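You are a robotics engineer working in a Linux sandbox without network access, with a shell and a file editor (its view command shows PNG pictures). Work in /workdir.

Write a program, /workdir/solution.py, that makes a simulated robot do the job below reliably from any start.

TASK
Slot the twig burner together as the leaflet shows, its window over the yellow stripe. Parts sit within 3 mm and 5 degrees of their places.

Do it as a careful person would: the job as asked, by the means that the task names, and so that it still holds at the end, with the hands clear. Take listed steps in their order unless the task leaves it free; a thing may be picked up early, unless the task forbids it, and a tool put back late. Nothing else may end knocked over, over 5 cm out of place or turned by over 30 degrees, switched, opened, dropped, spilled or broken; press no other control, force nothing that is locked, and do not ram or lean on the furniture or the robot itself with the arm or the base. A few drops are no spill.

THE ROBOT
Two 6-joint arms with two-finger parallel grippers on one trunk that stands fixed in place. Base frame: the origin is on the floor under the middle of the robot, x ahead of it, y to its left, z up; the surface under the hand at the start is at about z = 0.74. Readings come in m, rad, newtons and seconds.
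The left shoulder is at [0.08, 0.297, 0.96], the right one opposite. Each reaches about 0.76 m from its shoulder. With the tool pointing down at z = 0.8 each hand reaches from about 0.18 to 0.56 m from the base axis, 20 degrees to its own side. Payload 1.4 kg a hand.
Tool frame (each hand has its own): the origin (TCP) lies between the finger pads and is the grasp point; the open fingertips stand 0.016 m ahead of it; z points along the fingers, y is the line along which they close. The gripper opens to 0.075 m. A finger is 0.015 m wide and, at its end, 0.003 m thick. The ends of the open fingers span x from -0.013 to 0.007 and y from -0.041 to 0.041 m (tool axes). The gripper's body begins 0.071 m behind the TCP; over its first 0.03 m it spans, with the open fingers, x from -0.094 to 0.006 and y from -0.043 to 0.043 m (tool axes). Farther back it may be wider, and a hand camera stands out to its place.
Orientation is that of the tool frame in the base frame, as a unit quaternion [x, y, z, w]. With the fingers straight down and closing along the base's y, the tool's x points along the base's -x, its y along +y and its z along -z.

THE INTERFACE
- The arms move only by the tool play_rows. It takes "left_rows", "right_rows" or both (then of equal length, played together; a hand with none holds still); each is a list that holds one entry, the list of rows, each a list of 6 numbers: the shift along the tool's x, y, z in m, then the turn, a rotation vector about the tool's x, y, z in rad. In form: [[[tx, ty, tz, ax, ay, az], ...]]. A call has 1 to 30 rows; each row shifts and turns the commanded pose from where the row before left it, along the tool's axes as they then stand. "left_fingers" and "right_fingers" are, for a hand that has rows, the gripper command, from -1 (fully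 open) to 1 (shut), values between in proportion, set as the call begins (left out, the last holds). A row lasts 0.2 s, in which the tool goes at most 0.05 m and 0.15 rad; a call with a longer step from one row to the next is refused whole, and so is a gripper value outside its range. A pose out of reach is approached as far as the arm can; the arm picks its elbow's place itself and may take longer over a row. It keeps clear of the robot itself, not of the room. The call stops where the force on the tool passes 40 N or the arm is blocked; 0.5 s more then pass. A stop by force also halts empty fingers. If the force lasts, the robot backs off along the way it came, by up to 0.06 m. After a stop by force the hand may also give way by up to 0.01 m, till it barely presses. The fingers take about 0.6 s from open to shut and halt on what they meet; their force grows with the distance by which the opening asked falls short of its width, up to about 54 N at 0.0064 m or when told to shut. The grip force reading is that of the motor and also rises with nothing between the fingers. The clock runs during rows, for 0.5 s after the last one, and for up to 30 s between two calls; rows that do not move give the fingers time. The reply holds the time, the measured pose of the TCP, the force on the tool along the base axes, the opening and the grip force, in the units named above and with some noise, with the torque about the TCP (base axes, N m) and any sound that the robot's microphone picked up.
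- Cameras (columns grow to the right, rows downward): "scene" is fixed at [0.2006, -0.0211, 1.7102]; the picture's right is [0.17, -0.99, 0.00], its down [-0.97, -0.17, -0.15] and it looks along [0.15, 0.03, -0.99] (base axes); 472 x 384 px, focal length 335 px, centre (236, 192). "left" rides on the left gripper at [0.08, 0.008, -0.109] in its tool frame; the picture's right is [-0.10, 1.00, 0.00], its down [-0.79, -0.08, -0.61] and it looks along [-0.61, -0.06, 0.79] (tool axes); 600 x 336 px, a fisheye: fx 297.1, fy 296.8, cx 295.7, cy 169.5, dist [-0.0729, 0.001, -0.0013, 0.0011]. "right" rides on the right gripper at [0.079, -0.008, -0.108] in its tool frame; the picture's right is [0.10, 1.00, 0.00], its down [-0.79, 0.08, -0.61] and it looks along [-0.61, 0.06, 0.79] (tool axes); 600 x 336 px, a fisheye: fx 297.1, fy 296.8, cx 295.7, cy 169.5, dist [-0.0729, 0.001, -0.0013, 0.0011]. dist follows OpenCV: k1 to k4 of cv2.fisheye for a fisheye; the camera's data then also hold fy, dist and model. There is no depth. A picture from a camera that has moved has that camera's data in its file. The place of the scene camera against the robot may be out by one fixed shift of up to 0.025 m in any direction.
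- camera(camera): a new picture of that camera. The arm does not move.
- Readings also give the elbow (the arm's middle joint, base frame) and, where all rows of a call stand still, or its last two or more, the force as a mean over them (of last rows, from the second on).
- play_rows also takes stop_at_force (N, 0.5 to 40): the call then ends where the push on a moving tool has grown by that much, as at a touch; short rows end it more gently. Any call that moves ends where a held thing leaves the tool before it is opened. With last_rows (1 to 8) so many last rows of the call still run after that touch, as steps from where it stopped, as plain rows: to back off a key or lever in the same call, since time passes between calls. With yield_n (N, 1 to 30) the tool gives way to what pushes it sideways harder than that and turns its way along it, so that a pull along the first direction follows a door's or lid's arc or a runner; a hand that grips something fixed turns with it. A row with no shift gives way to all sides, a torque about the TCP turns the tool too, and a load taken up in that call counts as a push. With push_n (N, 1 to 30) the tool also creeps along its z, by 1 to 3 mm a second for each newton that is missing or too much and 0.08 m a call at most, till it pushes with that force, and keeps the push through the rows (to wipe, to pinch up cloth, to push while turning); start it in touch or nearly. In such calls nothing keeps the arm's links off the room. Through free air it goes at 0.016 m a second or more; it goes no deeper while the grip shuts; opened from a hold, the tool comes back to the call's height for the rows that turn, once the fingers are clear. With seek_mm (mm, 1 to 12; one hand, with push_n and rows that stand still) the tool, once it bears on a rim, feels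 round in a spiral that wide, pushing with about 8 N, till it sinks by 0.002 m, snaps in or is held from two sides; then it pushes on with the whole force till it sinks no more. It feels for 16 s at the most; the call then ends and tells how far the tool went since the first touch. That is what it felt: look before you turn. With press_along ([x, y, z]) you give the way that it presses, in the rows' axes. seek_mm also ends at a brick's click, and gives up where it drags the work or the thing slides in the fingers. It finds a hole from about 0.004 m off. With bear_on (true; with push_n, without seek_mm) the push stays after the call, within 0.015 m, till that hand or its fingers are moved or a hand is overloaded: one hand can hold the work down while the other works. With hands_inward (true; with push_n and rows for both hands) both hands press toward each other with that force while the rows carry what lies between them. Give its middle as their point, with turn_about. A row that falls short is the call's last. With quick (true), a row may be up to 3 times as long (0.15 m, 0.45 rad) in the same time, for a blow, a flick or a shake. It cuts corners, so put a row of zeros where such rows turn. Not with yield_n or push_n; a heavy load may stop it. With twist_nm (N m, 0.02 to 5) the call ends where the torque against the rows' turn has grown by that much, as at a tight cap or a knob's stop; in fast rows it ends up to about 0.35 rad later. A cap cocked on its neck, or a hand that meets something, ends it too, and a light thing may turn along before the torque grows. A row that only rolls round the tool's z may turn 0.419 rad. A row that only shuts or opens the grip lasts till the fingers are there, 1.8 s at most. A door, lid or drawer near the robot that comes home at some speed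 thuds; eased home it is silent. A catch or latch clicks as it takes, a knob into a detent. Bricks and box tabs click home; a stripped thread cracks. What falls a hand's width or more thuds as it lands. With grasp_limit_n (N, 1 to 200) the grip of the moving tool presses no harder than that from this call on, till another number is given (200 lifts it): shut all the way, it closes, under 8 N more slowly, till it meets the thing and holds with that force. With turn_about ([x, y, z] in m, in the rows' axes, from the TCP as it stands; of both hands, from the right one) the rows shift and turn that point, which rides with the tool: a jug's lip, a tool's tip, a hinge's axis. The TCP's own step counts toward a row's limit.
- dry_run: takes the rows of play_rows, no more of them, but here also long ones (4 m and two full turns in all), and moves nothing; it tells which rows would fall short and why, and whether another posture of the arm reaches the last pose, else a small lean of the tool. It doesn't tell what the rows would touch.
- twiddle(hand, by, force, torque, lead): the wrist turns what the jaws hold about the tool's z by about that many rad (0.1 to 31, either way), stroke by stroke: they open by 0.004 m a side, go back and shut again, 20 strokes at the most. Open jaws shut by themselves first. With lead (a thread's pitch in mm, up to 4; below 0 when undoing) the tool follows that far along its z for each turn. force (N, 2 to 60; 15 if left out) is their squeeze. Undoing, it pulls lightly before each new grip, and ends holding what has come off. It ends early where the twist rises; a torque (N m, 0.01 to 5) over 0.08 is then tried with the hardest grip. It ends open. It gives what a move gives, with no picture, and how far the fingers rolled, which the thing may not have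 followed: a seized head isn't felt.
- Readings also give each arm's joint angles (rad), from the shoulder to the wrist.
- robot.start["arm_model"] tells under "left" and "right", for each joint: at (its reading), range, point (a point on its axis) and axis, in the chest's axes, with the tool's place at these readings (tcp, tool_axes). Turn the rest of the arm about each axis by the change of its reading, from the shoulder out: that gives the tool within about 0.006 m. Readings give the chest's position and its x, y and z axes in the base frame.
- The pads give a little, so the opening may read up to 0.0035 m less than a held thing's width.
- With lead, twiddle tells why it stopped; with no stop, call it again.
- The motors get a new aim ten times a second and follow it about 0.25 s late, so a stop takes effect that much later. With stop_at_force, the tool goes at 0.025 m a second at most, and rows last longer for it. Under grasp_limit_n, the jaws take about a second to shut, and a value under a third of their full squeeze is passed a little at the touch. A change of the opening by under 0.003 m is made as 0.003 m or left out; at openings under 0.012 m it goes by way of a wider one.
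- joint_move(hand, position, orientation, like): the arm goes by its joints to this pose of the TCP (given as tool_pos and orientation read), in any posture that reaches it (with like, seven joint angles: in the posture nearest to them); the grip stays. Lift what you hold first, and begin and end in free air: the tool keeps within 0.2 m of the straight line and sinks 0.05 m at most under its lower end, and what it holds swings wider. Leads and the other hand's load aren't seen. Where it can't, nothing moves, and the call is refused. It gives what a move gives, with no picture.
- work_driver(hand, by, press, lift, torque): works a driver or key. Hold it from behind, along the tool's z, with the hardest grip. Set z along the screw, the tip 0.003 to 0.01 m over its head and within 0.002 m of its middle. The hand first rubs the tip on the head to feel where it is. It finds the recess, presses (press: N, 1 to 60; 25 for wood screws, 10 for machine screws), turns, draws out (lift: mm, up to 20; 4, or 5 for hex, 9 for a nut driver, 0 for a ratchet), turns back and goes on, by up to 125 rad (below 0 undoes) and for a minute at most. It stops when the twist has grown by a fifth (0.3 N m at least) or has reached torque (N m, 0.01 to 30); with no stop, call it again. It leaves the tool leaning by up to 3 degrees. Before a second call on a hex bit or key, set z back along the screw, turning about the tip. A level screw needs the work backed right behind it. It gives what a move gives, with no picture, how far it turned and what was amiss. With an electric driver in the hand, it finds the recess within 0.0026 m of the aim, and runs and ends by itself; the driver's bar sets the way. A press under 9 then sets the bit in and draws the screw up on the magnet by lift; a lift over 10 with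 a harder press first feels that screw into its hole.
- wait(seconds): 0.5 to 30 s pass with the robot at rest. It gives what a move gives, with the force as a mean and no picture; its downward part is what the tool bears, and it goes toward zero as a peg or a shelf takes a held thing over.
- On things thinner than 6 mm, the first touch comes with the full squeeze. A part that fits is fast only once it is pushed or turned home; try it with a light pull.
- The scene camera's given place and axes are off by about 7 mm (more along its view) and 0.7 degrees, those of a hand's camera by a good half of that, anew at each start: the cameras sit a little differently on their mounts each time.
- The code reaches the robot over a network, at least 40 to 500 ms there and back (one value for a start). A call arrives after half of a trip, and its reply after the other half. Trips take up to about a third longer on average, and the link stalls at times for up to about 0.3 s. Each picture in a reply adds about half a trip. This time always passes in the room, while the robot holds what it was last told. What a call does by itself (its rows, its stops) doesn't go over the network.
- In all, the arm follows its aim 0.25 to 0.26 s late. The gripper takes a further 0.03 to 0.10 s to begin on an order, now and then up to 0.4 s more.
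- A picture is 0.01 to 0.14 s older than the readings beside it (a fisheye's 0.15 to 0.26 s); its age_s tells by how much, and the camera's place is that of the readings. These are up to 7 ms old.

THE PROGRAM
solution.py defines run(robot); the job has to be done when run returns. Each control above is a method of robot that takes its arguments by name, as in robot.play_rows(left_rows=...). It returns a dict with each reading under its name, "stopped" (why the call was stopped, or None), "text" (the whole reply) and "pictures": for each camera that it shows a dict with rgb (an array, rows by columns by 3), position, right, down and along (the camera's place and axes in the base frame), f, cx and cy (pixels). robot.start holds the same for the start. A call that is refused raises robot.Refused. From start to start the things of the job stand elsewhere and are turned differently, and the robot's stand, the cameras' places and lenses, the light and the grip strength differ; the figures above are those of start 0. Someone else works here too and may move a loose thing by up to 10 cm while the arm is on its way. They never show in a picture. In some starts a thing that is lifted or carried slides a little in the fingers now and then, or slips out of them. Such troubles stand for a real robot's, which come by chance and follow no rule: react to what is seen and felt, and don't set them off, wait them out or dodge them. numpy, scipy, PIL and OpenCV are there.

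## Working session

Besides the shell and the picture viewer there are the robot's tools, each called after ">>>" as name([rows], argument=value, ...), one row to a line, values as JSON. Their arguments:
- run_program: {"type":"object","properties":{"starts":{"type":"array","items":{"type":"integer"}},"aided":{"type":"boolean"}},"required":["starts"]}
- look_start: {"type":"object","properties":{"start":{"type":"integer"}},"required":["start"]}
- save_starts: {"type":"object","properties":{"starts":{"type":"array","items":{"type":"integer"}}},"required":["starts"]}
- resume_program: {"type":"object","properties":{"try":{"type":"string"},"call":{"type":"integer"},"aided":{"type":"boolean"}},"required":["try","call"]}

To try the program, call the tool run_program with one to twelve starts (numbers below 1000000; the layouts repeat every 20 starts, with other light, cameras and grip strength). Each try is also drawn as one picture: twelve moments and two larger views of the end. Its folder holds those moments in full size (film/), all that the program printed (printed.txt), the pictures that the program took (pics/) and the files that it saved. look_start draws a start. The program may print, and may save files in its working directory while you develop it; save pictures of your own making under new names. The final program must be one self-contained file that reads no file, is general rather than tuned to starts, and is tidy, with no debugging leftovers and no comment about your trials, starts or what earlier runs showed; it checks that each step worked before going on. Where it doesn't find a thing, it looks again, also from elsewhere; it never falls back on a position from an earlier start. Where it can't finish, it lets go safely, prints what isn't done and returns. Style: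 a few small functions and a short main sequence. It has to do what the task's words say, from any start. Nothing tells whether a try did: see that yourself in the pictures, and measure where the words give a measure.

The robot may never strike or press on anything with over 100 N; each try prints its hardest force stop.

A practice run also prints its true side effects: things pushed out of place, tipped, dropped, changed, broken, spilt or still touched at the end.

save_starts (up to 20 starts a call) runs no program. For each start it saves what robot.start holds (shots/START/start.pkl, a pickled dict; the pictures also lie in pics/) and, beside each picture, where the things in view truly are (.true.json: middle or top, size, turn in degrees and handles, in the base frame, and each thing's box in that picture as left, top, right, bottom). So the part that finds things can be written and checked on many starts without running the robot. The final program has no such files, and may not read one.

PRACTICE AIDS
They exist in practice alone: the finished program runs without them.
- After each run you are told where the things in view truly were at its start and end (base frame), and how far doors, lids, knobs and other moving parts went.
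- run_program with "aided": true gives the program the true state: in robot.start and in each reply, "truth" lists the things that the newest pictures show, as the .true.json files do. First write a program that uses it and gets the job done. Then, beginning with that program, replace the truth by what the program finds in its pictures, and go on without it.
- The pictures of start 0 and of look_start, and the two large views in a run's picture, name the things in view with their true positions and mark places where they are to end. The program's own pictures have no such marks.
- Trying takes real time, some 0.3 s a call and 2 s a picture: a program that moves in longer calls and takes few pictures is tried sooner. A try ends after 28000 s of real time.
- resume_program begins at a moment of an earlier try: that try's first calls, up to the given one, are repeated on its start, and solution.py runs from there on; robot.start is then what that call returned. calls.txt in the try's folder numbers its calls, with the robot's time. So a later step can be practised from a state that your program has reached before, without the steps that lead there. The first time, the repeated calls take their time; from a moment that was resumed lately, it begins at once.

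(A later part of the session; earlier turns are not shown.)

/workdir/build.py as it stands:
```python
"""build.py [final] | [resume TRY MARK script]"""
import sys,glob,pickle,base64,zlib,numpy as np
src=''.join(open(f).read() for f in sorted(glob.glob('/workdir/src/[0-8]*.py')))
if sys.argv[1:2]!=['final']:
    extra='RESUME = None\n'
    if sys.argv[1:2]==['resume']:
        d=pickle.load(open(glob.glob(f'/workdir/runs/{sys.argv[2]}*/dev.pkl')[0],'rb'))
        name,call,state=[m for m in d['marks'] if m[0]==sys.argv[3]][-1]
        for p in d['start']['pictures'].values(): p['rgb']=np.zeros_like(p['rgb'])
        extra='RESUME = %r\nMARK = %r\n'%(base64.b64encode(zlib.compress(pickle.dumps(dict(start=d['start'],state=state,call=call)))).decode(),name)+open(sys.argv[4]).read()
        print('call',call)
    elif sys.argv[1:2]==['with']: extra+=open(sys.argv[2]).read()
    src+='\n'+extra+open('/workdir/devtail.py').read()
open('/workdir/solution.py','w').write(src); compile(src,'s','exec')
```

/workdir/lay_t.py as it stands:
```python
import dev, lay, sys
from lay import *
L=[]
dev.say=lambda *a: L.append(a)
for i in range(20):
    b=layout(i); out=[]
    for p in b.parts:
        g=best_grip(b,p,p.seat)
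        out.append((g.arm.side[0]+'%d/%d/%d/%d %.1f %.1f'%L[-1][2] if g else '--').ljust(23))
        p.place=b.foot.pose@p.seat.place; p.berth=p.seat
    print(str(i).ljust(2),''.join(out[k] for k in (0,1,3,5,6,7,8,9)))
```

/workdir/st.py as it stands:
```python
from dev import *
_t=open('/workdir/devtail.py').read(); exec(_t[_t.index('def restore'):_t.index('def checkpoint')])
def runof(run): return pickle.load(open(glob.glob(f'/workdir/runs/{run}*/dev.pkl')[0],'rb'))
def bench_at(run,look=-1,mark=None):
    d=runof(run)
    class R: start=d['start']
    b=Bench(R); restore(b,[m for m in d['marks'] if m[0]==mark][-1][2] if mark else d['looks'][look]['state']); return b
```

```bash
cd /workdir && export OMP_NUM_THREADS=1 OPENBLAS_NUM_THREADS=1; sed -i 's/for k in (0,1,3,5,6,7,8,9)/for k in (1,3,5,6,7,9)/' lay_t.py; python3 lay_t.py; cat /tmp/bs.out; cat bs.py | head -40
```

```text
0  r0/25/0/0 0.0 0.0      l0/15/0/0 0.0 0.0      l0/25/0/0 0.0 0.0      l0/15/0/0 0.0 0.0      r180/20/0/0 0.0 0.0    l0/0/-30/0 0.9 0.1     
1  l0/25/0/0 0.0 0.0      l0/15/0/0 0.0 0.0      l0/25/0/0 0.0 0.2      l0/15/0/0 0.0 0.0      l180/15/0/0 0.0 0.0    l0/5/20/0 0.3 0.0      
2  r0/20/0/0 0.0 0.0      l0/15/0/0 0.0 0.0      l0/40/0/0 0.0 0.2      l0/20/0/0 0.0 0.0      r0/15/0/0 0.0 0.0      l0/20/20/0 0.0 0.1     
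3  r0/25/0/0 0.0 0.0      l0/35/0/0 0.0 0.0      r0/55/0/0 0.0 0.0      l0/30/0/0 0.0 0.0      r0/15/0/0 0.0 0.0      r0/30/20/0 0.0 0.0     
4  r0/15/0/0 0.0 0.0      l0/15/0/0 0.0 0.0      l0/30/0/0 0.0 0.0      l0/15/0/0 0.0 0.0      r270/15/0/0 0.0 0.0    l0/15/20/0 0.0 0.0     
5  l0/35/0/0 0.0 0.0      l0/15/0/0 0.0 0.0      l0/30/0/0 0.0 0.0      l0/15/0/0 0.0 0.0      l180/15/0/0 0.0 0.0    l0/15/20/0 0.0 0.0     
6  r0/25/0/0 0.0 0.0      l0/15/0/0 0.0 0.1      l0/40/0/0 0.0 0.0      l0/20/0/0 0.1 0.0      r0/20/0/0 0.0 0.0      l0/25/20/0 0.3 0.0     
7  r0/35/0/0 0.0 0.0      l0/25/0/0 0.0 0.0      l0/55/-12/0 0.0 0.0    l0/25/0/0 0.0 0.0      r0/30/0/0 0.0 0.0      l0/35/-40/0 0.0 0.0    
8  r0/35/0/0 0.0 0.1      l0/15/0/0 0.0 0.0      l0/40/0/0 0.0 0.0      l0/20/0/0 0.0 0.1      r0/30/0/0 0.0 0.0      l0/20/20/0 0.0 0.0     
9  r0/25/0/0 0.0 0.0      l0/15/0/0 0.0 0.0      l0/35/0/0 0.0 0.2      l0/20/0/0 0.0 0.0      r0/20/0/0 0.0 0.0      l0/20/35/0 0.8 0.0     
10 r0/45/0/0 0.0 0.0      l0/20/0/0 0.0 0.0      l0/60/-12/0 0.0 0.4    l0/30/0/0 0.0 0.0      r0/40/0/0 0.0 0.0      l0/30/20/0 0.0 0.0     
11 r0/35/0/0 0.0 0.0      l0/15/0/0 0.0 0.0      l0/35/0/0 0.0 0.0      l0/20/0/0 0.0 0.0      l0/10/0/0 0.0 0.0      l0/15/20/0 0.0 0.0     
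12 r0/30/0/0 0.0 0.0      l0/15/0/0 0.0 0.0      l0/35/0/0 0.0 0.0      l0/15/0/0 0.0 0.0      l0/15/0/0 0.0 0.0      l0/35/20/0 0.9 0.0     
13 l0/55/0/0 0.1 0.0      l0/15/0/0 0.0 0.0      l0/60/-12/0 0.0 1.4    l0/30/0/0 0.0 0.0      r0/45/0/0 0.0 0.6      l0/30/20/0 0.0 0.0     
14 r0/15/0/0 0.0 0.0      l0/15/0/0 0.0 0.0      l0/30/0/0 0.0 0.0      l0/15/0/0 0.0 0.0      r180/15/0/0 0.0 0.0    l0/10/35/0 0.9 0.6     
15 r0/15/0/0 0.0 0.0      l0/15/0/0 0.0 0.0      l0/30/0/0 0.0 0.0      l0/15/0/0 0.0 0.0      r0/15/0/0 0.0 0.0      l0/15/35/0 0.0 0.0     
16 r0/30/0/0 0.0 0.0      l0/25/0/0 0.0 0.1      l0/60/-12/0 0.0 0.0    l0/30/0/0 0.0 0.0      r180/30/0/0 0.0 0.0    l0/30/-30/0 0.0 0.0    
17 r0/20/0/0 0.1 0.0      l0/15/0/0 0.0 0.0      l0/40/0/0 0.0 0.2      l0/20/0/0 0.0 0.0      r180/15/0/0 0.0 0.2    l0/20/20/0 0.0 0.1     
18 r0/35/0/0 0.0 0.0      l0/15/0/0 0.0 0.0      l0/35/0/0 0.0 0.2      l0/20/0/0 0.0 0.0      l0/15/0/0 0.0 0.0      l0/35/20/0 0.3 0.0     
19 r0/25/0/0 0.0 0.0      l0/15/0/0 0.0 0.0      l0/40/0/0 0.0 0.0      l0/20/0/0 0.0 0.0      r0/15/0/0 0.0 0.2      l0/20/20/0 0.5 0.1     
"""benchmark of the first search"""
from st import *
import dev
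from multiprocessing import Pool
def truth(i):
    T={}
    for s in [i]+[1000+i,1020+i,1040+i]:
        for f in glob.glob(f'shots/{s}/pics/*.true.json'):
            for t in json.load(open(f))['things']: T.setdefault(t['name'].replace('burner ',''),t)
    return T
TR=[truth(i) for i in range(20)]
def cases():
    return [('run',r.split('/')[1]) for r in sorted(glob.glob('runs/0*')) if r[5:8] in ('026','028','032','034')]+[('shot',s) for s in list(range(20))+list(range(1000,1060))]
def setup(c):
    if c[0]=='run':
        f=f'/tmp/first_{c[1]}.pkl'
        if not os.path.exists(f):
            d=runof(c[1]); pickle.dump(dict(start=d['start'],looks=d['looks'][:1]),open(f,'wb'))
        d=pickle.load(open(f,'rb'))
        class R: start=d['start']
        b=Bench(R); L=d['looks'][0]
        for a,s in zip(b.arms,L['state']['arms']): a.arrive(s['read'],s['angles'])
        return b,Picture(L['data']),int(c[1].split('start')[1])
    class R: start=pickle.load(open(f'shots/{c[1]}/start.pkl','rb'))
    return Bench(R),Picture(R.start['pictures']['scene']),c[1]
def one(c):
    cv2.setNumThreads(1)
    b,pic,s=setup(c); T=TR[s%20]; log=[]; dev.say=lambda *a: log.append(a); out=[]
    edge=b.chart(pic,b.overhead).leaflet()@pose(turn=24*DEG*Y)
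    b.leaflet.put(inverse(b.overhead.pose)@edge,doubt(3,1),b.overhead)
    T.setdefault('leaflet',dict(centre=np.array(T['foot plate']['centre'])+(0.28,0,0),yaw=-90))
    if 1:
        e=(carry(edge,np.array([0.045,0,0.149]))[:2]-T['leaflet']['centre'][:2])*1e3
        out.append(('leaflet',e,(step_of(edge@pose(turn=-24*DEG*Y))[5]/DEG-T['leaflet']['yaw']-90)))
    if len(sys.argv)>1: return c,out
    for th in [b.foot]+b.combs+[b.parts[7],b.parts[0]]:
        ok=b.search(pic,b.overhead,th); a=log[-1]; t=T.get(th.name,dict(centre=a[4]/1e3))
        out.append((th.name,ok,a[3],np.hypot(*(a[4][:2]-np.array(t['centre'][:2])*1e3))))
    return c,out
if __name__=='__main__':
```

```bash
cd /workdir && sleep 200; cat /tmp/bs.out; python3 build.py
```

```text
(no output)
```

>>> run_program(starts=[101,102,104,105,106,107,114,115,123,130,133,136])

```text
start 101: the program ran to its end; ended at 877 s after 392 calls; force stops 0; side effects: none; picture: runs/037_start101/film.png
truly, at the start (base frame, m): side plate middle [0.437, 0.353, 0.808], turned 9.0 degrees; side plate middle [0.443, 0.317, 0.808], turned 9.0 degrees; plain plate middle [0.448, 0.281, 0.801], turned 9.0 degrees; window plate middle [0.454, 0.246, 0.801], turned 9.0 degrees; fire grate middle [0.236, 0.15, 0.752], turned 139.0 degrees; firebrick liner middle [0.491, -0.005, 0.803], turned -89.0 degrees; firebrick liner middle [0.492, -0.057, 0.803], turned -89.0 degrees; flue top middle [0.299, -0.068, 0.75], turned 114.0 degrees; lower pot bar middle [0.251, 0.342, 0.762], turned 17.0 degrees; upper pot bar middle [0.263, 0.303, 0.762], turned 17.0 degrees; bar comb middle [0.257, 0.322, 0.749], turned -73.0 degrees; burner foot plate middle [0.375, 0.125, 0.746], turned -90.0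 degrees; plate comb middle [0.446, 0.299, 0.756], turned -81.0 degrees; liner comb middle [0.491, -0.031, 0.752], turned -89.0 degrees; leaflet middle [0.665, 0.151, 0.873], turned -93.0 degrees
truly, at the end (base frame, m): side plate middle [0.374, 0.077, 0.807], turned 0.0 degrees; side plate middle [0.376, 0.179, 0.807], turned 0.0 degrees; plain plate middle [0.448, 0.281, 0.801], turned 9.0 degrees; window plate middle [0.454, 0.246, 0.801], turned 9.0 degrees; fire grate middle [0.375, 0.125, 0.756], turned 90.0 degrees; firebrick liner middle [0.375, 0.161, 0.801], turned -90.0 degrees; firebrick liner middle [0.374, 0.089, 0.801], turned -90.0 degrees; flue top middle [0.299, -0.068, 0.75], turned 114.0 degrees; lower pot bar middle [0.251, 0.342, 0.762], turned 17.0 degrees; upper pot bar middle [0.263, 0.303, 0.762], turned 17.0 degrees; bar comb middle [0.257, 0.322, 0.749], turned -73.0 degrees; blanket middle [0.419, -0.377, 0.763], its own corners [[0.283, -0.374, 0.741], [0.389, -0.422, 0.741], [0.487, -0.33, 0.745], [0.446, -0.462, 0.741]], 21% lying open; plate comb middle [0.446, 0.299, 0.756], turned -81.0 degrees; burner foot plate middle [0.375, 0.125, 0.746], turned -90.0 degrees
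Setback: the left side plate has fallen.
Setback: the left side plate could not be taken up.
Setback: the left side plate could not be taken up.
Setback: the left side plate could not be taken up.
Not done: the left side plate is not in its place.
Not done: the plain plate is not in its place.
Not done: the window plate is not in its place.
Not done: the flue top is not in its place.
Not done: the lower pot bar is not in its place.
Not done: the upper pot bar is not in its place.
calls 392 pics 119 cpu 86

start 102: the program ran to its end; ended at 708 s after 484 calls; force stops 0; side effects: none; picture: runs/037_start102/film.png
truly, at the start (base frame, m): side plate middle [0.518, 0.262, 0.808], turned -2.0 degrees; side plate middle [0.517, 0.227, 0.808], turned -2.0 degrees; plain plate middle [0.515, 0.191, 0.801], turned -2.0 degrees; window plate middle [0.514, 0.155, 0.801], turned -2.0 degrees; fire grate middle [0.289, 0.133, 0.752], turned -93.0 degrees; firebrick liner middle [0.45, -0.167, 0.803], turned -75.0 degrees; firebrick liner middle [0.463, -0.217, 0.803], turned -75.0 degrees; flue top middle [0.303, -0.238, 0.75], turned -156.0 degrees; lower pot bar middle [0.363, 0.25, 0.762], turned 0.0 degrees; upper pot bar middle [0.363, 0.21, 0.762], turned 0.0 degrees; burner foot plate middle [0.425, 0.025, 0.746], turned -90.0 degrees; liner comb middle [0.456, -0.192, 0.752], turned -75.0 degrees; bar comb middle [0.363, 0.23, 0.749], turned -90.0 degrees; plate comb middle [0.516, 0.209, 0.756], turned -92.0 degrees
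truly, at the end (base frame, m): side plate middle [0.425, -0.023, 0.807], turned 0.0 degrees; side plate middle [0.425, 0.073, 0.807], turned 0.0 degrees; plain plate middle [0.473, 0.026, 0.807], turned -90.0 degrees; window plate middle [0.377, 0.025, 0.807], turned -90.0 degrees; fire grate middle [0.424, 0.025, 0.756], turned -90.0 degrees; firebrick liner middle [0.425, 0.061, 0.801], turned -90.0 degrees; flue top middle [0.425, 0.024, 0.872], turned -90.0 degrees; lower pot bar middle [0.424, 0.024, 0.885], turned 0.0 degrees; upper pot bar middle [0.425, 0.024, 0.885], turned -89.0 degrees; blanket middle [0.469, -0.477, 0.763], its own corners [[0.333, -0.474, 0.741], [0.439, -0.522, 0.741], [0.538, -0.43, 0.745], [0.496, -0.562, 0.741]], 21% lying open; bar comb middle [0.363, 0.231, 0.749], turned -90.0 degrees; liner comb middle [0.456, -0.192, 0.752], turned -75.0 degrees; plate comb middle [0.516, 0.209, 0.756], turned -92.0 degrees
calls 484 pics 137 cpu 56

start 104: the program ran to its end; ended at 660 s after 493 calls; force stops 0; side effects: none; picture: runs/037_start104/film.png
truly, at the start (base frame, m): side plate middle [0.446, 0.247, 0.808], turned 0.0 degrees; side plate middle [0.446, 0.211, 0.808], turned 0.0 degrees; plain plate middle [0.446, 0.175, 0.801], turned 0.0 degrees; window plate middle [0.445, 0.139, 0.801], turned 0.0 degrees; fire grate middle [0.416, -0.315, 0.752], turned -107.0 degrees; firebrick liner middle [0.424, -0.113, 0.803], turned -70.0 degrees; firebrick liner middle [0.442, -0.161, 0.803], turned -70.0 degrees; flue top middle [0.267, -0.144, 0.75], turned 152.0 degrees; lower pot bar middle [0.298, 0.229, 0.762], turned 2.0 degrees; upper pot bar middle [0.299, 0.189, 0.762], turned 2.0 degrees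; liner comb middle [0.433, -0.137, 0.752], turned -70.0 degrees; burner foot plate middle [0.375, 0.025, 0.746], turned -90.0 degrees; leaflet middle [0.646, -0.033, 0.873], turned -96.0 degrees; bar comb middle [0.299, 0.209, 0.749], turned -88.0 degrees; plate comb middle [0.446, 0.193, 0.756], turned -90.0 degrees; blanket middle [0.419, -0.477, 0.763], its own corners [[0.283, -0.474, 0.741], [0.389, -0.522, 0.741], [0.488, -0.43, 0.745], [0.446, -0.562, 0.741]], 21% lying open
truly, at the end (base frame, m): side plate middle [0.375, -0.023, 0.807], turned 0.0 degrees; side plate middle [0.375, 0.073, 0.807], turned 0.0 degrees; plain plate middle [0.423, 0.025, 0.807], turned -90.0 degrees; window plate middle [0.327, 0.025, 0.807], turned -90.0 degrees; fire grate middle [0.375, 0.026, 0.756], turned -90.0 degrees; firebrick liner middle [0.375, 0.061, 0.801], turned -90.0 degrees; firebrick liner middle [0.374, -0.011, 0.801], turned -90.0 degrees; flue top middle [0.375, 0.024, 0.872], turned 90.0 degrees; lower pot bar middle [0.375, 0.024, 0.885], turned 0.0 degrees; upper pot bar middle [0.375, 0.024, 0.885], turned -90.0 degrees; blanket middle [0.419, -0.477, 0.763], its own corners [[0.283, -0.474, 0.741], [0.389, -0.522, 0.741], [0.488, -0.43, 0.745], [0.446, -0.562, 0.741]], 21% lying open; bar comb middle [0.298, 0.21, 0.749], turned -88.0 degrees; plate comb middle [0.445, 0.193, 0.756], turned -90.0 degrees; liner comb middle [0.433, -0.137, 0.752], turned -70.0 degrees
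calls 493 pics 142 cpu 59

start 105: the program ran to its end; ended at 741 s after 568 calls; force stops 0; side effects: none; picture: runs/037_start105/film.png
truly, at the start (base frame, m): side plate middle [0.487, 0.309, 0.808], turned 5.0 degrees; side plate middle [0.49, 0.274, 0.808], turned 5.0 degrees; plain plate middle [0.493, 0.238, 0.801], turned 5.0 degrees; window plate middle [0.496, 0.202, 0.801], turned 5.0 degrees; fire grate middle [0.277, 0.113, 0.752], turned 158.0 degrees; firebrick liner middle [0.52, -0.057, 0.803], turned -104.0 degrees; firebrick liner middle [0.508, -0.108, 0.803], turned -104.0 degrees; flue top middle [0.308, -0.103, 0.75], turned -5.0 degrees; lower pot bar middle [0.35, 0.268, 0.762], turned 0.0 degrees; upper pot bar middle [0.35, 0.228, 0.762], turned 0.0 degrees; bar comb middle [0.35, 0.248, 0.749], turned -90.0 degrees; burner foot plate middle [0.425, 0.075, 0.746], turned -90.0 degrees; plate comb middle [0.492, 0.256, 0.756], turned -85.0 degrees; liner comb middle [0.514, -0.082, 0.752], turned -104.0 degrees; leaflet middle [0.695, 0.074, 0.873], turned -87.0 degrees
truly, at the end (base frame, m): side plate middle [0.426, 0.027, 0.807], turned 0.0 degrees; side plate middle [0.424, 0.123, 0.807], turned 0.0 degrees; plain plate middle [0.473, 0.075, 0.807], turned -90.0 degrees; window plate middle [0.377, 0.074, 0.807], turned -89.0 degrees; fire grate middle [0.425, 0.075, 0.756], turned -90.0 degrees; firebrick liner middle [0.426, 0.111, 0.801], turned -90.0 degrees; firebrick liner middle [0.425, 0.039, 0.801], turned -90.0 degrees; flue top middle [0.425, 0.075, 0.872], turned 90.0 degrees; lower pot bar middle [0.425, 0.075, 0.884], turned 0.0 degrees; upper pot bar middle [0.425, 0.076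, 0.884], turned -90.0 degrees; blanket middle [0.469, -0.427, 0.763], its own corners [[0.333, -0.424, 0.741], [0.439, -0.472, 0.741], [0.537, -0.38, 0.745], [0.496, -0.512, 0.741]], 21% lying open; bar comb middle [0.35, 0.249, 0.749], turned -90.0 degrees; plate comb middle [0.491, 0.257, 0.756], turned -86.0 degrees; burner foot plate middle [0.425, 0.075, 0.746], turned -90.0 degrees
calls 568 pics 148 cpu 56

start 106: the program ran to its end; ended at 777 s after 597 calls; force stops 0; side effects: none; picture: runs/037_start106/film.png
truly, at the start (base frame, m): side plate middle [0.526, 0.248, 0.808], turned 11.0 degrees; side plate middle [0.533, 0.213, 0.808], turned 11.0 degrees; plain plate middle [0.539, 0.177, 0.801], turned 11.0 degrees; window plate middle [0.546, 0.142, 0.801], turned 11.0 degrees; fire grate middle [0.364, -0.321, 0.752], turned -9.0 degrees; firebrick liner middle [0.546, -0.1, 0.803], turned -75.0 degrees; firebrick liner middle [0.559, -0.15, 0.803], turned -75.0 degrees; flue top middle [0.491, -0.276, 0.75], turned 171.0 degrees; lower pot bar middle [0.319, 0.203, 0.762], turned -22.0 degrees; upper pot bar middle [0.304, 0.166, 0.762], turned -22.0 degrees; bar comb middle [0.312, 0.184, 0.749], turned -112.0 degrees; burner foot plate middle [0.425, 0.025, 0.746], turned -90.0 degrees; liner comb middle [0.552, -0.125, 0.752], turned -75.0 degrees; plate comb middle [0.536, 0.195, 0.756], turned -79.0 degrees; blanket middle [0.469, -0.477, 0.763], its own corners [[0.333, -0.474, 0.741], [0.439, -0.522, 0.741], [0.538, -0.43, 0.745], [0.496, -0.562, 0.741]], 21% lying open
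truly, at the end (base frame, m): side plate middle [0.426, -0.023, 0.807], turned 0.0 degrees; side plate middle [0.425, 0.073, 0.807], turned 0.0 degrees; plain plate middle [0.473, 0.025, 0.807], turned -90.0 degrees; window plate middle [0.377, 0.025, 0.807], turned -90.0 degrees; fire grate middle [0.425, 0.025, 0.756], turned -90.0 degrees; firebrick liner middle [0.425, 0.061, 0.801], turned -90.0 degrees; flue top middle [0.425, 0.025, 0.872], turned 90.0 degrees; lower pot bar middle [0.425, 0.025, 0.884], turned 0.0 degrees; upper pot bar middle [0.425, 0.025, 0.884], turned -90.0 degrees; blanket middle [0.469, -0.477, 0.763], its own corners [[0.333, -0.474, 0.741], [0.439, -0.522, 0.741], [0.538, -0.43, 0.745], [0.496, -0.562, 0.741]], 21% lying open; bar comb middle [0.311, 0.183, 0.749], turned -112.0 degrees; plate comb middle [0.536, 0.196, 0.756], turned -80.0 degrees
calls 597 pics 164 cpu 58

start 107: the program ran to its end; ended at 756 s after 580 calls; force stops 0; side effects: none; picture: runs/037_start107/film.png
truly, at the start (base frame, m): side plate middle [0.561, 0.246, 0.808], turned 6.0 degrees; side plate middle [0.565, 0.21, 0.808], turned 6.0 degrees; plain plate middle [0.569, 0.174, 0.801], turned 6.0 degrees; window plate middle [0.573, 0.138, 0.801], turned 6.0 degrees; fire grate middle [0.397, -0.112, 0.752], turned 178.0 degrees; firebrick liner middle [0.567, -0.186, 0.803], turned -99.0 degrees; firebrick liner middle [0.559, -0.238, 0.803], turned -99.0 degrees; flue top middle [0.415, -0.283, 0.75], turned 178.0 degrees; lower pot bar middle [0.408, 0.186, 0.762], turned 0.0 degrees; upper pot bar middle [0.408, 0.146, 0.762], turned 0.0 degrees; burner foot plate middle [0.475, 0.025, 0.746], turned -90.0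 degrees; liner comb middle [0.563, -0.212, 0.752], turned -99.0 degrees; bar comb middle [0.408, 0.166, 0.749], turned -90.0 degrees; plate comb middle [0.567, 0.192, 0.756], turned -84.0 degrees
truly, at the end (base frame, m): side plate middle [0.475, -0.023, 0.807], turned 0.0 degrees; side plate middle [0.475, 0.073, 0.807], turned 0.0 degrees; plain plate middle [0.523, 0.025, 0.807], turned -90.0 degrees; window plate middle [0.427, 0.025, 0.807], turned -90.0 degrees; fire grate middle [0.475, 0.025, 0.756], turned -90.0 degrees; firebrick liner middle [0.475, 0.061, 0.801], turned -90.0 degrees; firebrick liner middle [0.475, -0.011, 0.801], turned -90.0 degrees; flue top middle [0.474, 0.025, 0.872], turned 90.0 degrees; lower pot bar middle [0.474, 0.025, 0.885], turned 0.0 degrees; upper pot bar middle [0.474, 0.025, 0.885], turned 90.0 degrees; blanket middle [0.519, -0.477, 0.763], its own corners [[0.383, -0.474, 0.741], [0.489, -0.522, 0.741], [0.588, -0.43, 0.745], [0.546, -0.562, 0.741]], 21% lying open; bar comb middle [0.407, 0.162, 0.749], turned -90.0 degrees; liner comb middle [0.562, -0.215, 0.752], turned -99.0 degrees; plate comb middle [0.566, 0.194, 0.756], turned -84.0 degrees
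calls 580 pics 153 cpu 60

start 114: the program ran to its end; ended at 853 s after 519 calls; force stops 0; side effects: none; picture: runs/037_start114/film.png
truly, at the start (base frame, m): side plate middle [0.429, 0.266, 0.808], turned 1.0 degrees; side plate middle [0.43, 0.23, 0.808], turned 1.0 degrees; plain plate middle [0.43, 0.194, 0.801], turned 1.0 degrees; window plate middle [0.431, 0.158, 0.801], turned 1.0 degrees; fire grate middle [0.216, -0.131, 0.752], turned 107.0 degrees; firebrick liner middle [0.513, -0.099, 0.803], turned -93.0 degrees; firebrick liner middle [0.511, -0.151, 0.803], turned -93.0 degrees; flue top middle [0.368, -0.216, 0.75], turned -134.0 degrees; lower pot bar middle [0.264, 0.222, 0.762], turned -18.0 degrees; upper pot bar middle [0.251, 0.184, 0.762], turned -18.0 degrees; burner foot plate middle [0.375, 0.025, 0.746], turned -90.0 degrees; bar comb middle [0.257, 0.203, 0.749], turned -108.0 degrees; plate comb middle [0.43, 0.212, 0.756], turned -89.0 degrees; liner comb middle [0.512, -0.125, 0.752], turned -93.0 degrees; leaflet middle [0.678, 0.037, 0.873], turned -89.0 degrees
truly, at the end (base frame, m): side plate middle [0.374, -0.023, 0.807], turned 0.0 degrees; side plate middle [0.374, 0.073, 0.807], turned 0.0 degrees; plain plate middle [0.423, 0.025, 0.807], turned -90.0 degrees; window plate middle [0.327, 0.025, 0.807], turned -90.0 degrees; fire grate middle [0.375, 0.026, 0.756], turned 90.0 degrees; firebrick liner middle [0.374, 0.061, 0.801], turned -90.0 degrees; flue top middle [0.375, 0.025, 0.872], turned -90.0 degrees; lower pot bar middle [0.375, 0.024, 0.885], turned 0.0 degrees; upper pot bar middle [0.375, 0.025, 0.885], turned -90.0 degrees; blanket middle [0.419, -0.477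, 0.763], its own corners [[0.283, -0.474, 0.741], [0.389, -0.522, 0.741], [0.488, -0.43, 0.745], [0.446, -0.562, 0.741]], 21% lying open; bar comb middle [0.257, 0.203, 0.749], turned -108.0 degrees; plate comb middle [0.43, 0.213, 0.756], turned -89.0 degrees; liner comb middle [0.512, -0.127, 0.752], turned -93.0 degrees
calls 519 pics 147 cpu 58

start 115: the program ran to its end; ended at 796 s after 490 calls; force stops 0; side effects: none; picture: runs/037_start115/film.png
truly, at the start (base frame, m): side plate middle [0.495, 0.264, 0.808], turned 1.0 degrees; side plate middle [0.496, 0.228, 0.808], turned 1.0 degrees; plain plate middle [0.497, 0.192, 0.801], turned 1.0 degrees; window plate middle [0.497, 0.156, 0.801], turned 1.0 degrees; fire grate middle [0.226, 0.022, 0.752], turned 80.0 degrees; firebrick liner middle [0.486, -0.1, 0.803], turned -80.0 degrees; firebrick liner middle [0.495, -0.151, 0.803], turned -80.0 degrees; flue top middle [0.382, -0.265, 0.75], turned -11.0 degrees; lower pot bar middle [0.278, 0.215, 0.762], turned 15.0 degrees; upper pot bar middle [0.289, 0.176, 0.762], turned 15.0 degrees; bar comb middle [0.284, 0.195, 0.749], turned -75.0 degrees; burner foot plate middle [0.375, 0.025, 0.746], turned -90.0 degrees; plate comb middle [0.496, 0.21, 0.756], turned -89.0 degrees; liner comb middle [0.491, -0.125, 0.752], turned -80.0 degrees; leaflet middle [0.674, 0.025, 0.873], turned -90.0 degrees
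truly, at the end (base frame, m): side plate middle [0.376, -0.023, 0.807], turned 0.0 degrees; side plate middle [0.375, 0.073, 0.807], turned 0.0 degrees; plain plate middle [0.423, 0.025, 0.807], turned -90.0 degrees; window plate middle [0.328, 0.024, 0.807], turned -90.0 degrees; fire grate middle [0.375, 0.025, 0.756], turned 90.0 degrees; firebrick liner middle [0.375, 0.061, 0.801], turned -90.0 degrees; flue top middle [0.375, 0.025, 0.872], turned -90.0 degrees; lower pot bar middle [0.375, 0.024, 0.884], turned 0.0 degrees; upper pot bar middle [0.375, 0.024, 0.884], turned -90.0 degrees; blanket middle [0.419, -0.477, 0.763], its own corners [[0.283, -0.474, 0.741], [0.389, -0.522, 0.741], [0.488, -0.43, 0.745], [0.446, -0.562, 0.741]], 21% lying open; bar comb middle [0.283, 0.197, 0.749], turned -75.0 degrees; plate comb middle [0.496, 0.211, 0.756], turned -89.0 degrees; liner comb middle [0.491, -0.126, 0.752], turned -80.0 degrees
calls 490 pics 140 cpu 55

start 123: the program ran to its end; ended at 708 s after 538 calls; force stops 0; side effects: none; picture: runs/037_start123/film.png
truly, at the start (base frame, m): side plate middle [0.521, 0.197, 0.808], turned 0.0 degrees; side plate middle [0.521, 0.161, 0.808], turned 0.0 degrees; plain plate middle [0.521, 0.125, 0.801], turned 0.0 degrees; window plate middle [0.521, 0.089, 0.801], turned 0.0 degrees; fire grate middle [0.336, -0.241, 0.752], turned 147.0 degrees; firebrick liner middle [0.602, -0.165, 0.803], turned -94.0 degrees; firebrick liner middle [0.598, -0.217, 0.803], turned -94.0 degrees; flue top middle [0.466, -0.236, 0.75], turned -94.0 degrees; lower pot bar middle [0.338, 0.102, 0.762], turned -13.0 degrees; upper pot bar middle [0.329, 0.063, 0.762], turned -13.0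 degrees; blanket middle [0.519, -0.527, 0.763], its own corners [[0.383, -0.524, 0.741], [0.489, -0.572, 0.741], [0.587, -0.48, 0.745], [0.546, -0.612, 0.741]], 21% lying open
truly, at the end (base frame, m): side plate middle [0.475, -0.073, 0.807], turned 0.0 degrees; side plate middle [0.476, 0.023, 0.807], turned 0.0 degrees; plain plate middle [0.524, -0.025, 0.807], turned 90.0 degrees; window plate middle [0.427, -0.025, 0.807], turned -90.0 degrees; fire grate middle [0.475, -0.025, 0.756], turned 90.0 degrees; firebrick liner middle [0.475, 0.011, 0.801], turned -89.0 degrees; firebrick liner middle [0.475, -0.061, 0.801], turned -90.0 degrees; flue top middle [0.475, -0.026, 0.872], turned -90.0 degrees; lower pot bar middle [0.475, -0.025, 0.885], turned 0.0 degrees; upper pot bar middle [0.475, -0.025, 0.885], turned 90.0 degrees; blanket middle [0.519, -0.527, 0.763], its own corners [[0.383, -0.524, 0.741], [0.489, -0.572, 0.741], [0.587, -0.48, 0.745], [0.546, -0.612, 0.741]], 21% lying open; bar comb middle [0.332, 0.078, 0.749], turned -102.0 degrees; plate comb middle [0.519, 0.143, 0.756], turned -89.0 degrees; liner comb middle [0.599, -0.192, 0.752], turned -93.0 degrees
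calls 538 pics 145 cpu 56

start 130: the program ran to its end; ended at 72 s after 35 calls; force stops 0; side effects: none; picture: runs/037_start130/film.png
truly, at the start (base frame, m): side plate middle [0.525, 0.299, 0.808], turned 2.0 degrees; side plate middle [0.527, 0.263, 0.808], turned 2.0 degrees; plain plate middle [0.528, 0.228, 0.801], turned 2.0 degrees; window plate middle [0.53, 0.192, 0.801], turned 2.0 degrees; fire grate middle [0.596, -0.19, 0.752], turned -113.0 degrees; firebrick liner middle [0.609, -0.053, 0.803], turned -88.0 degrees; firebrick liner middle [0.611, -0.105, 0.803], turned -88.0 degrees; flue top middle [0.43, -0.228, 0.75], turned 116.0 degrees; lower pot bar middle [0.332, 0.232, 0.762], turned -4.0 degrees; upper pot bar middle [0.329, 0.192, 0.762], turned -4.0 degrees; blanket middle [0.519, -0.427, 0.763], its own corners [[0.383, -0.424, 0.741], [0.489, -0.472, 0.741], [0.587, -0.38, 0.745], [0.546, -0.512, 0.741]], 21% lying open; bar comb middle [0.331, 0.212, 0.749], turned -94.0 degrees
truly, at the end (base frame, m): side plate middle [0.525, 0.299, 0.808], turned 2.0 degrees; side plate middle [0.527, 0.263, 0.808], turned 2.0 degrees; plain plate middle [0.528, 0.228, 0.801], turned 2.0 degrees; window plate middle [0.53, 0.192, 0.801], turned 2.0 degrees; fire grate middle [0.596, -0.19, 0.752], turned -113.0 degrees; firebrick liner middle [0.609, -0.053, 0.803], turned -88.0 degrees; firebrick liner middle [0.611, -0.105, 0.803], turned -88.0 degrees; flue top middle [0.43, -0.228, 0.75], turned 116.0 degrees; lower pot bar middle [0.332, 0.232, 0.762], turned -4.0 degrees; upper pot bar middle [0.329, 0.192, 0.762], turned -4.0 degrees; blanket middle [0.519, -0.427, 0.763], its own corners [[0.383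, -0.424, 0.741], [0.489, -0.472, 0.741], [0.587, -0.38, 0.745], [0.546, -0.512, 0.741]], 21% lying open; bar comb middle [0.331, 0.212, 0.749], turned -94.0 degrees
Setback: the left camera does not find the foot plate.
Setback: the left camera does not find the foot plate.
Setback: the left hand finds no free way.
Setback: the left hand finds no free way.
Not done: the fire grate is not in its place.
Not done: the left liner is not in its place.
Not done: the right liner is not in its place.
Not done: the right side plate is not in its place.
Not done: the left side plate is not in its place.
Not done: the plain plate is not in its place.
Not done: the window plate is not in its place.
Not done: the flue top is not in its place.
Not done: the lower pot bar is not in its place.
Not done: the upper pot bar is not in its place.
calls 35 pics 10 cpu 39

start 133: the program ran to its end; ended at 792 s after 553 calls; force stops 0; side effects: none; picture: runs/037_start133/film.png
truly, at the start (base frame, m): side plate middle [0.525, 0.359, 0.808], turned -2.0 degrees; side plate middle [0.523, 0.323, 0.808], turned -2.0 degrees; plain plate middle [0.522, 0.287, 0.801], turned -2.0 degrees; window plate middle [0.52, 0.251, 0.801], turned -2.0 degrees; fire grate middle [0.316, -0.121, 0.752], turned -162.0 degrees; firebrick liner middle [0.594, -0.054, 0.803], turned -88.0 degrees; firebrick liner middle [0.596, -0.106, 0.803], turned -88.0 degrees; flue top middle [0.472, -0.151, 0.75], turned 92.0 degrees; lower pot bar middle [0.362, 0.313, 0.762], turned -14.0 degrees; upper pot bar middle [0.352, 0.274, 0.762], turned -14.0 degrees; bar comb middle [0.357, 0.293, 0.749], turned -104.0 degrees; burner foot plate middle [0.475, 0.125, 0.746], turned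 -90.0 degrees; plate comb middle [0.522, 0.305, 0.756], turned -92.0 degrees; liner comb middle [0.595, -0.08, 0.752], turned -88.0 degrees
truly, at the end (base frame, m): side plate middle [0.475, 0.077, 0.807], turned 0.0 degrees; side plate middle [0.474, 0.173, 0.807], turned 0.0 degrees; plain plate middle [0.523, 0.126, 0.807], turned -90.0 degrees; window plate middle [0.427, 0.125, 0.807], turned -90.0 degrees; fire grate middle [0.474, 0.125, 0.756], turned -90.0 degrees; firebrick liner middle [0.474, 0.161, 0.801], turned -90.0 degrees; flue top middle [0.474, 0.126, 0.872], turned 90.0 degrees; lower pot bar middle [0.474, 0.126, 0.885], turned 0.0 degrees; upper pot bar middle [0.474, 0.126, 0.885], turned -90.0 degrees; bar comb middle [0.357, 0.292, 0.749], turned -104.0 degrees; blanket middle [0.519, -0.377, 0.763], its own corners [[0.383, -0.374, 0.741], [0.489, -0.422, 0.741], [0.588, -0.33, 0.745], [0.546, -0.462, 0.741]], 21% lying open; plate comb middle [0.522, 0.305, 0.756], turned -92.0 degrees; burner foot plate middle [0.475, 0.125, 0.746], turned -90.0 degrees
Setback: the plain plate has fallen.
calls 553 pics 151 cpu 63

start 136: the program ran to its end; ended at 829 s after 641 calls; force stops 0; side effects: none; picture: runs/037_start136/film.png
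truly, at the start (base frame, m): side plate middle [0.563, 0.245, 0.808], turned 2.0 degrees; side plate middle [0.564, 0.209, 0.808], turned 2.0 degrees; plain plate middle [0.565, 0.173, 0.801], turned 2.0 degrees; window plate middle [0.566, 0.137, 0.801], turned 2.0 degrees; fire grate middle [0.325, 0.054, 0.752], turned -72.0 degrees; firebrick liner middle [0.517, -0.132, 0.803], turned -78.0 degrees; firebrick liner middle [0.528, -0.183, 0.803], turned -78.0 degrees; flue top middle [0.36, -0.232, 0.75], turned 131.0 degrees; lower pot bar middle [0.393, 0.221, 0.762], turned -19.0 degrees; upper pot bar middle [0.38, 0.183, 0.762], turned -19.0 degrees; bar comb middle [0.386, 0.202, 0.749], turned -109.0 degrees; plate comb middle [0.564, 0.191, 0.756], turned -88.0 degrees; burner foot plate middle [0.475, 0.025, 0.746], turned -90.0 degrees; liner comb middle [0.522, -0.158, 0.752], turned -78.0 degrees
truly, at the end (base frame, m): side plate middle [0.476, -0.023, 0.807], turned 0.0 degrees; side plate middle [0.476, 0.073, 0.807], turned 0.0 degrees; plain plate middle [0.523, 0.026, 0.807], turned -90.0 degrees; window plate middle [0.427, 0.024, 0.807], turned -90.0 degrees; fire grate middle [0.475, 0.025, 0.756], turned -90.0 degrees; firebrick liner middle [0.476, 0.062, 0.801], turned -90.0 degrees; flue top middle [0.475, 0.024, 0.872], turned 90.0 degrees; lower pot bar middle [0.475, 0.024, 0.885], turned 0.0 degrees; upper pot bar middle [0.475, 0.024, 0.885], turned -90.0 degrees; blanket middle [0.519, -0.477, 0.763], its own corners [[0.383, -0.474, 0.741], [0.489, -0.522, 0.741], [0.588, -0.43, 0.745], [0.546, -0.562, 0.741]], 21% lying open; bar comb middle [0.386, 0.202, 0.749], turned -108.0 degrees; plate comb middle [0.564, 0.192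, 0.756], turned -89.0 degrees; liner comb middle [0.522, -0.158, 0.752], turned -78.0 degrees
calls 641 pics 171 cpu 63
```

```bash
cd /workdir; cat /tmp/bs.out | tail -30; ./sm 037 | cut -c1-700; head -c 2500 runs/037_start130/log.txt
```

```text
1019 ['wrong foot plate 0.39 222', 'wrong liner comb 0.41 398', 'wrong bar comb 0.31 616']
1020 ['wrong liner comb 0.4 402', 'wrong flue top 0.33 181']
1021 ['wrong foot plate 0.36 177']
1022 ['wrong foot plate 0.42 201']
1024 ['wrong bar comb 0.41 79']
1025 ['wrong foot plate 0.37 186', 'wrong flue top 0.32 222', 'wrong fire grate 0.29 526']
1027 ['wrong liner comb 0.41 392']
1029 ['wrong foot plate 0.37 231']
1031 ['wrong foot plate 0.37 181', 'wrong liner comb 0.35 383', 'wrong bar comb 0.44 449', 'wrong flue top 0.37 240']
1032 ['wrong foot plate 0.36 216', 'wrong liner comb 0.4 350', 'wrong flue top 0.28 251']
1035 ['wrong foot plate 0.43 208', 'wrong liner comb 0.38 348', 'wrong bar comb 0.29 131']
1036 ['wrong liner comb 0.42 336', 'wrong flue top 0.34 272']
1038 ['wrong foot plate 0.43 230', 'wrong liner comb 0.37 335']
1039 ['wrong liner comb 0.4 396', 'wrong flue top 0.36 208']
1041 ['wrong foot plate 0.4 188', 'wrong liner comb 0.39 392', 'wrong bar comb 0.33 507']
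1042 ['wrong foot plate 0.45 216', 'wrong liner comb 0.37 432', 'wrong bar comb 0.31 667']
1044 ['wrong liner comb 0.44 322']
1045 ['wrong foot plate 0.37 171', 'wrong liner comb 0.33 327', 'wrong flue top 0.28 254']
1046 ['wrong liner comb 0.41 346', 'wrong bar comb 0.39 437']
1047 ['wrong foot plate 0.39 241', 'wrong liner comb 0.3 424', 'wrong bar comb 0.31 615']
1049 ['wrong liner comb 0.44 367']
1051 ['wrong liner comb 0.39 371', 'wrong bar comb 0.32 648', 'wrong flue top 0.32 208']
1052 ['wrong foot plate 0.37 184', 'wrong liner comb 0.4 364', 'wrong bar comb 0.3 597', 'wrong flue top 0.33 262']
1054 ['wrong foot plate 0.4 193', 'wrong liner comb 0.35 426', 'wrong bar comb 0.35 645']
1055 ['wrong foot plate 0.44 225']
1056 ['wrong foot plate 0.44 211', 'wrong flue top 0.31 285', 'wrong fire grate 0.3 303']
1057 ['wrong foot plate 0.39 225', 'wrong liner comb 0.33 386', 'wrong bar comb 0.32 691']
1058 ['LEAF[ 47. -69.]-2', 'wrong foot plate 0.37 157', 'wrong flue top 0.32 193']
1059 ['wrong liner comb 0.43 392', 'wrong bar comb 0.43 453']
{'good': 565, 'miss': 88, 'wrong': 115}
037_start101  |FG@13 l-10 |LL@54 l25 |RL@104 r20 |RSP@152 l15 |LSP@202 l15 !218 the held thing left the to  * slip left side plate [436.4 321.1 788.2]  |LSP@222 l15 !245 the held thing left the to  * slip left side plate [374.9 176.5 761.4]  * setback the left side plate has fallen  |LSP@260  S:s0.67  !268 the arm would meet the rob  S:l0.71  S:s0.67  S:l0.69  S:s0.67  * setback the left side plate could not be taken up  |LSP@305  !306 the arm would meet the rob  S:s0.67  S:l0.71  S:s0.67  S:l0.67  S:s0.67  * setback the left side plate could not be taken up  |LSP@353  S:s0.67  S:l0.63  S:s0.67  S:l0.66  S:s0.67  * setback the left side plate could not be taken up 
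037_start102  |FG@13 l0 |LL@59 r20 |RL@100 r15 |RSP@144 l15 |LSP@190 l15 tops[ 36.2 -36.4] |PP@239 l40/-12 |WP@301 l20 tops[ 36.5 -36.6] |FT@362 r15 |LPB@401 l15 |UPB@439 l20/20
037_start104  |FG@13 r15 |LL@55 r15 |RL@103 r15 |RSP@149 l15x |LSP@206 l15 tops[ 36. -35.8] |PP@253 l30 |WP@315 l15 tops[ 36. -35.8] |FT@368 r15 |LPB@415 l15/20 |UPB@448 l15/20
037_start105  |FG@13 l15 |LL@55 l35 |RL@105 r15 |RSP@155 l15 |LSP@208 l15 tops[ 36.1 -35.6] |PP@258 l30 |WP@323 l15 tops[ 35.8 -35.7] |FT@395 l15 |LPB@440 l15 |UPB@474 l15/20xxx
037_start106  |FG@13 r15 |LL@57 r25 |RL@107 r25 |RSP@153 l15 |LSP@197 l15 tops[ 36.6 -36.2] |PP@241 l40x |WP@380 l20 tops[ 36.8 -36.4] |FT@447 r20 |LPB@506 l15 |UPB@547 l25/20
037_start107  |FG@13 l20x |LL@75 r30 |RL@122 r20 |RSP@169 l25 |LSP@217 l20 tops[ 36.3 -36.6] |PP@266 l55/-12 |WP@333 l25 tops[ 36. -36.5] |FT@431 r30 |LPB@472 l20 |UPB@512 r35/-40x
037_start114  |FG@13 l-10 |LL@56 r15x |RL@113 r15 |RSP@155 l15 |LSP@198 l15x tops[ 36.6 -35.3] |PP@265 l30 |WP@332 l20 tops[ 36. -35.9] |FT@395 r15 |LPB@439 l15/35 |UPB@478 l10/35
037_start115  |FG@13 l-15 |LL@53 r15 |RL@93 r15 |RSP@136 l15x |LSP@190 l15 tops[ 36.3 -36.3] |PP@238 l25 |WP@295 l15 tops[ 36.1 -36.1] |FT@354 r15 |LPB@397 l10/35 |UPB@438 l10/20
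037_start123  |FG@13 r15 |LL@51 r25x |RL@112 r25 |RSP@161 l35 |LSP@208 l20x tops[ 35.9 -36.5] |PP@270 r55 |WP@334 l30 tops[ 35. -38.3] |FT@398 r15 |LPB@444 r20 |UPB@486 r30/20
037_start130  * setback the left camera does not find the foot plate  !21 joint 4 at its end (1 is a  * setback the left hand finds no free way  * setback the left hand finds no free way 
037_start133  |FG@12 l15 |LL@57 r55x |RL@119 r35 |RSP@169 l15 |LSP@211 l15 tops[ 36. -36.3] |PP@262 l60/-12 !280 the held thing left the to  * slip plain plate [519.8 280.7 786.5]  * setback the plain plate has fallen  tops[ 36.1 -36. ] |PP@295 l60/-12 |WP@354 l30 tops[ 36.5 -36.1] |FT@422 r45 |LPB@468 l15 |UPB@505 l30/20
037_start136  |FG@13 r15 |LL@60 r30 |RL@108 r15 |RSP@156 l25 |LSP@205 l20 tops[ 36.5 -35.6] |PP@256 l50/-12x |WP@426 l25 tops[ 36.6 -36.2] |FT@490 r25 |LPB@534 l20 |UPB@571 l20/-30 !588 the held thing left the to  * slip upper pot bar [359.  183.5 774.4]  |UPB@592 l20/-30
| fingers ok n110 q0.77 d7.1/0.3 | fingers ok n108 q0.78 d4.6/0.3 
look 0 s 
  search scene foot plate 0.68 [502.5  72.5   0. ]
  search scene liner comb 0.5 [635.  -77.5   5. ]
  search scene plate comb 0.43 [550. 240.   5.]
  search scene bar comb 0.59 [360.  207.5  -5. ]
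  search scene flue top 0.48 [ 460.  -227.5   25. ]
  search scene fire grate 0.65 [ 622.5 -190.   -25. ]

look 1 l 
  search left foot plate 0.35 [512.5 225.    0. ]
| foot plate NO n289 q0.36 d0.0/0.0 
look 2 l 
  search left foot plate 0.69 [470.   27.5   0. ]
| foot plate NO n208 q0.36 d0.0/0.0 
look 3 l 
  search left foot plate 0.46 [480. 175.   0.]
| foot plate NO n277 q0.33 d0.0/0.0 
look 4 l 
  search left foot plate 0.36 [470.  172.5   0. ]
| foot plate NO n278 q0.30 d0.0/0.0   * setback the left camera does not find the foot plate
| fingers ok n110 q0.78 d0.0/0.0 | fingers ok n108 q0.79 d0.0/0.0 
look 5 s 
  search scene foot plate 0.68 [437.5 127.5   0. ]
  search scene liner comb 0.49 [570. -25.   0.]
  search scene plate comb 0.46 [487.5 295.    5. ]
  search scene bar comb 0.58 [295.  262.5  -5. ]
  search scene flue top 0.48 [ 400. -170.   25.]
  search scene fire grate 0.65 [ 560.  -132.5  -25. ]

look 6 l 
  search left foot plate 0.34 [462.5 170.    0. ]
| foot plate NO n276 q0.35 d0.0/0.0 
look 7 l 
  search left foot plate 0.33 [ 442.5 -380.   135. ]
| foot plate NO n88 q0.12 d0.0/0.0 
look 8 l 
  search left foot plate 0.18 [ 430.  -15. -115.]

look 9 l 
  search left foot plate 0.18 [ 430.  -15. -115.]
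  * setback the left camera does not find the foot plate
  ! 21 play_rows left hand out of reach, approached as far as the arm can: row 2 (row 2: joint 4 at its end (1 is at the shoulder); short by 0.029 m and 0.035 rad)
  ! 22 play_rows left hand out of reach, approached as far as the arm can: row 1 (row 1: joint 4 at its end (1 is at the shoulder); short by 0.012 m and 0.017 rad)
  ! 23 play_rows left hand out of reach, approached as far as the arm can: row 1 (row 1: joint 4 at its end (1 is at the shoulder); short by 0.023 m and 0.035 rad)
| fingers ok n110 q0.77 d0.1/0.0 | fingers ok n108 q0.79 d0.0/0.0   ! 24 play_rows left hand out of reach, approached as far as the arm can: row 1 (row 1: joint 4 at its end (1 is at the shoulder); short by 0.023 m and 0.035 rad)
  ! 25 play_rows left hand out of reach, approached as far as the arm can: row 1 (row 1: joint 4 at its end (1 is at the shoulder); short by 0.026 m and 0.035 rad)
  ! 26 play_rows left hand out of rea
```

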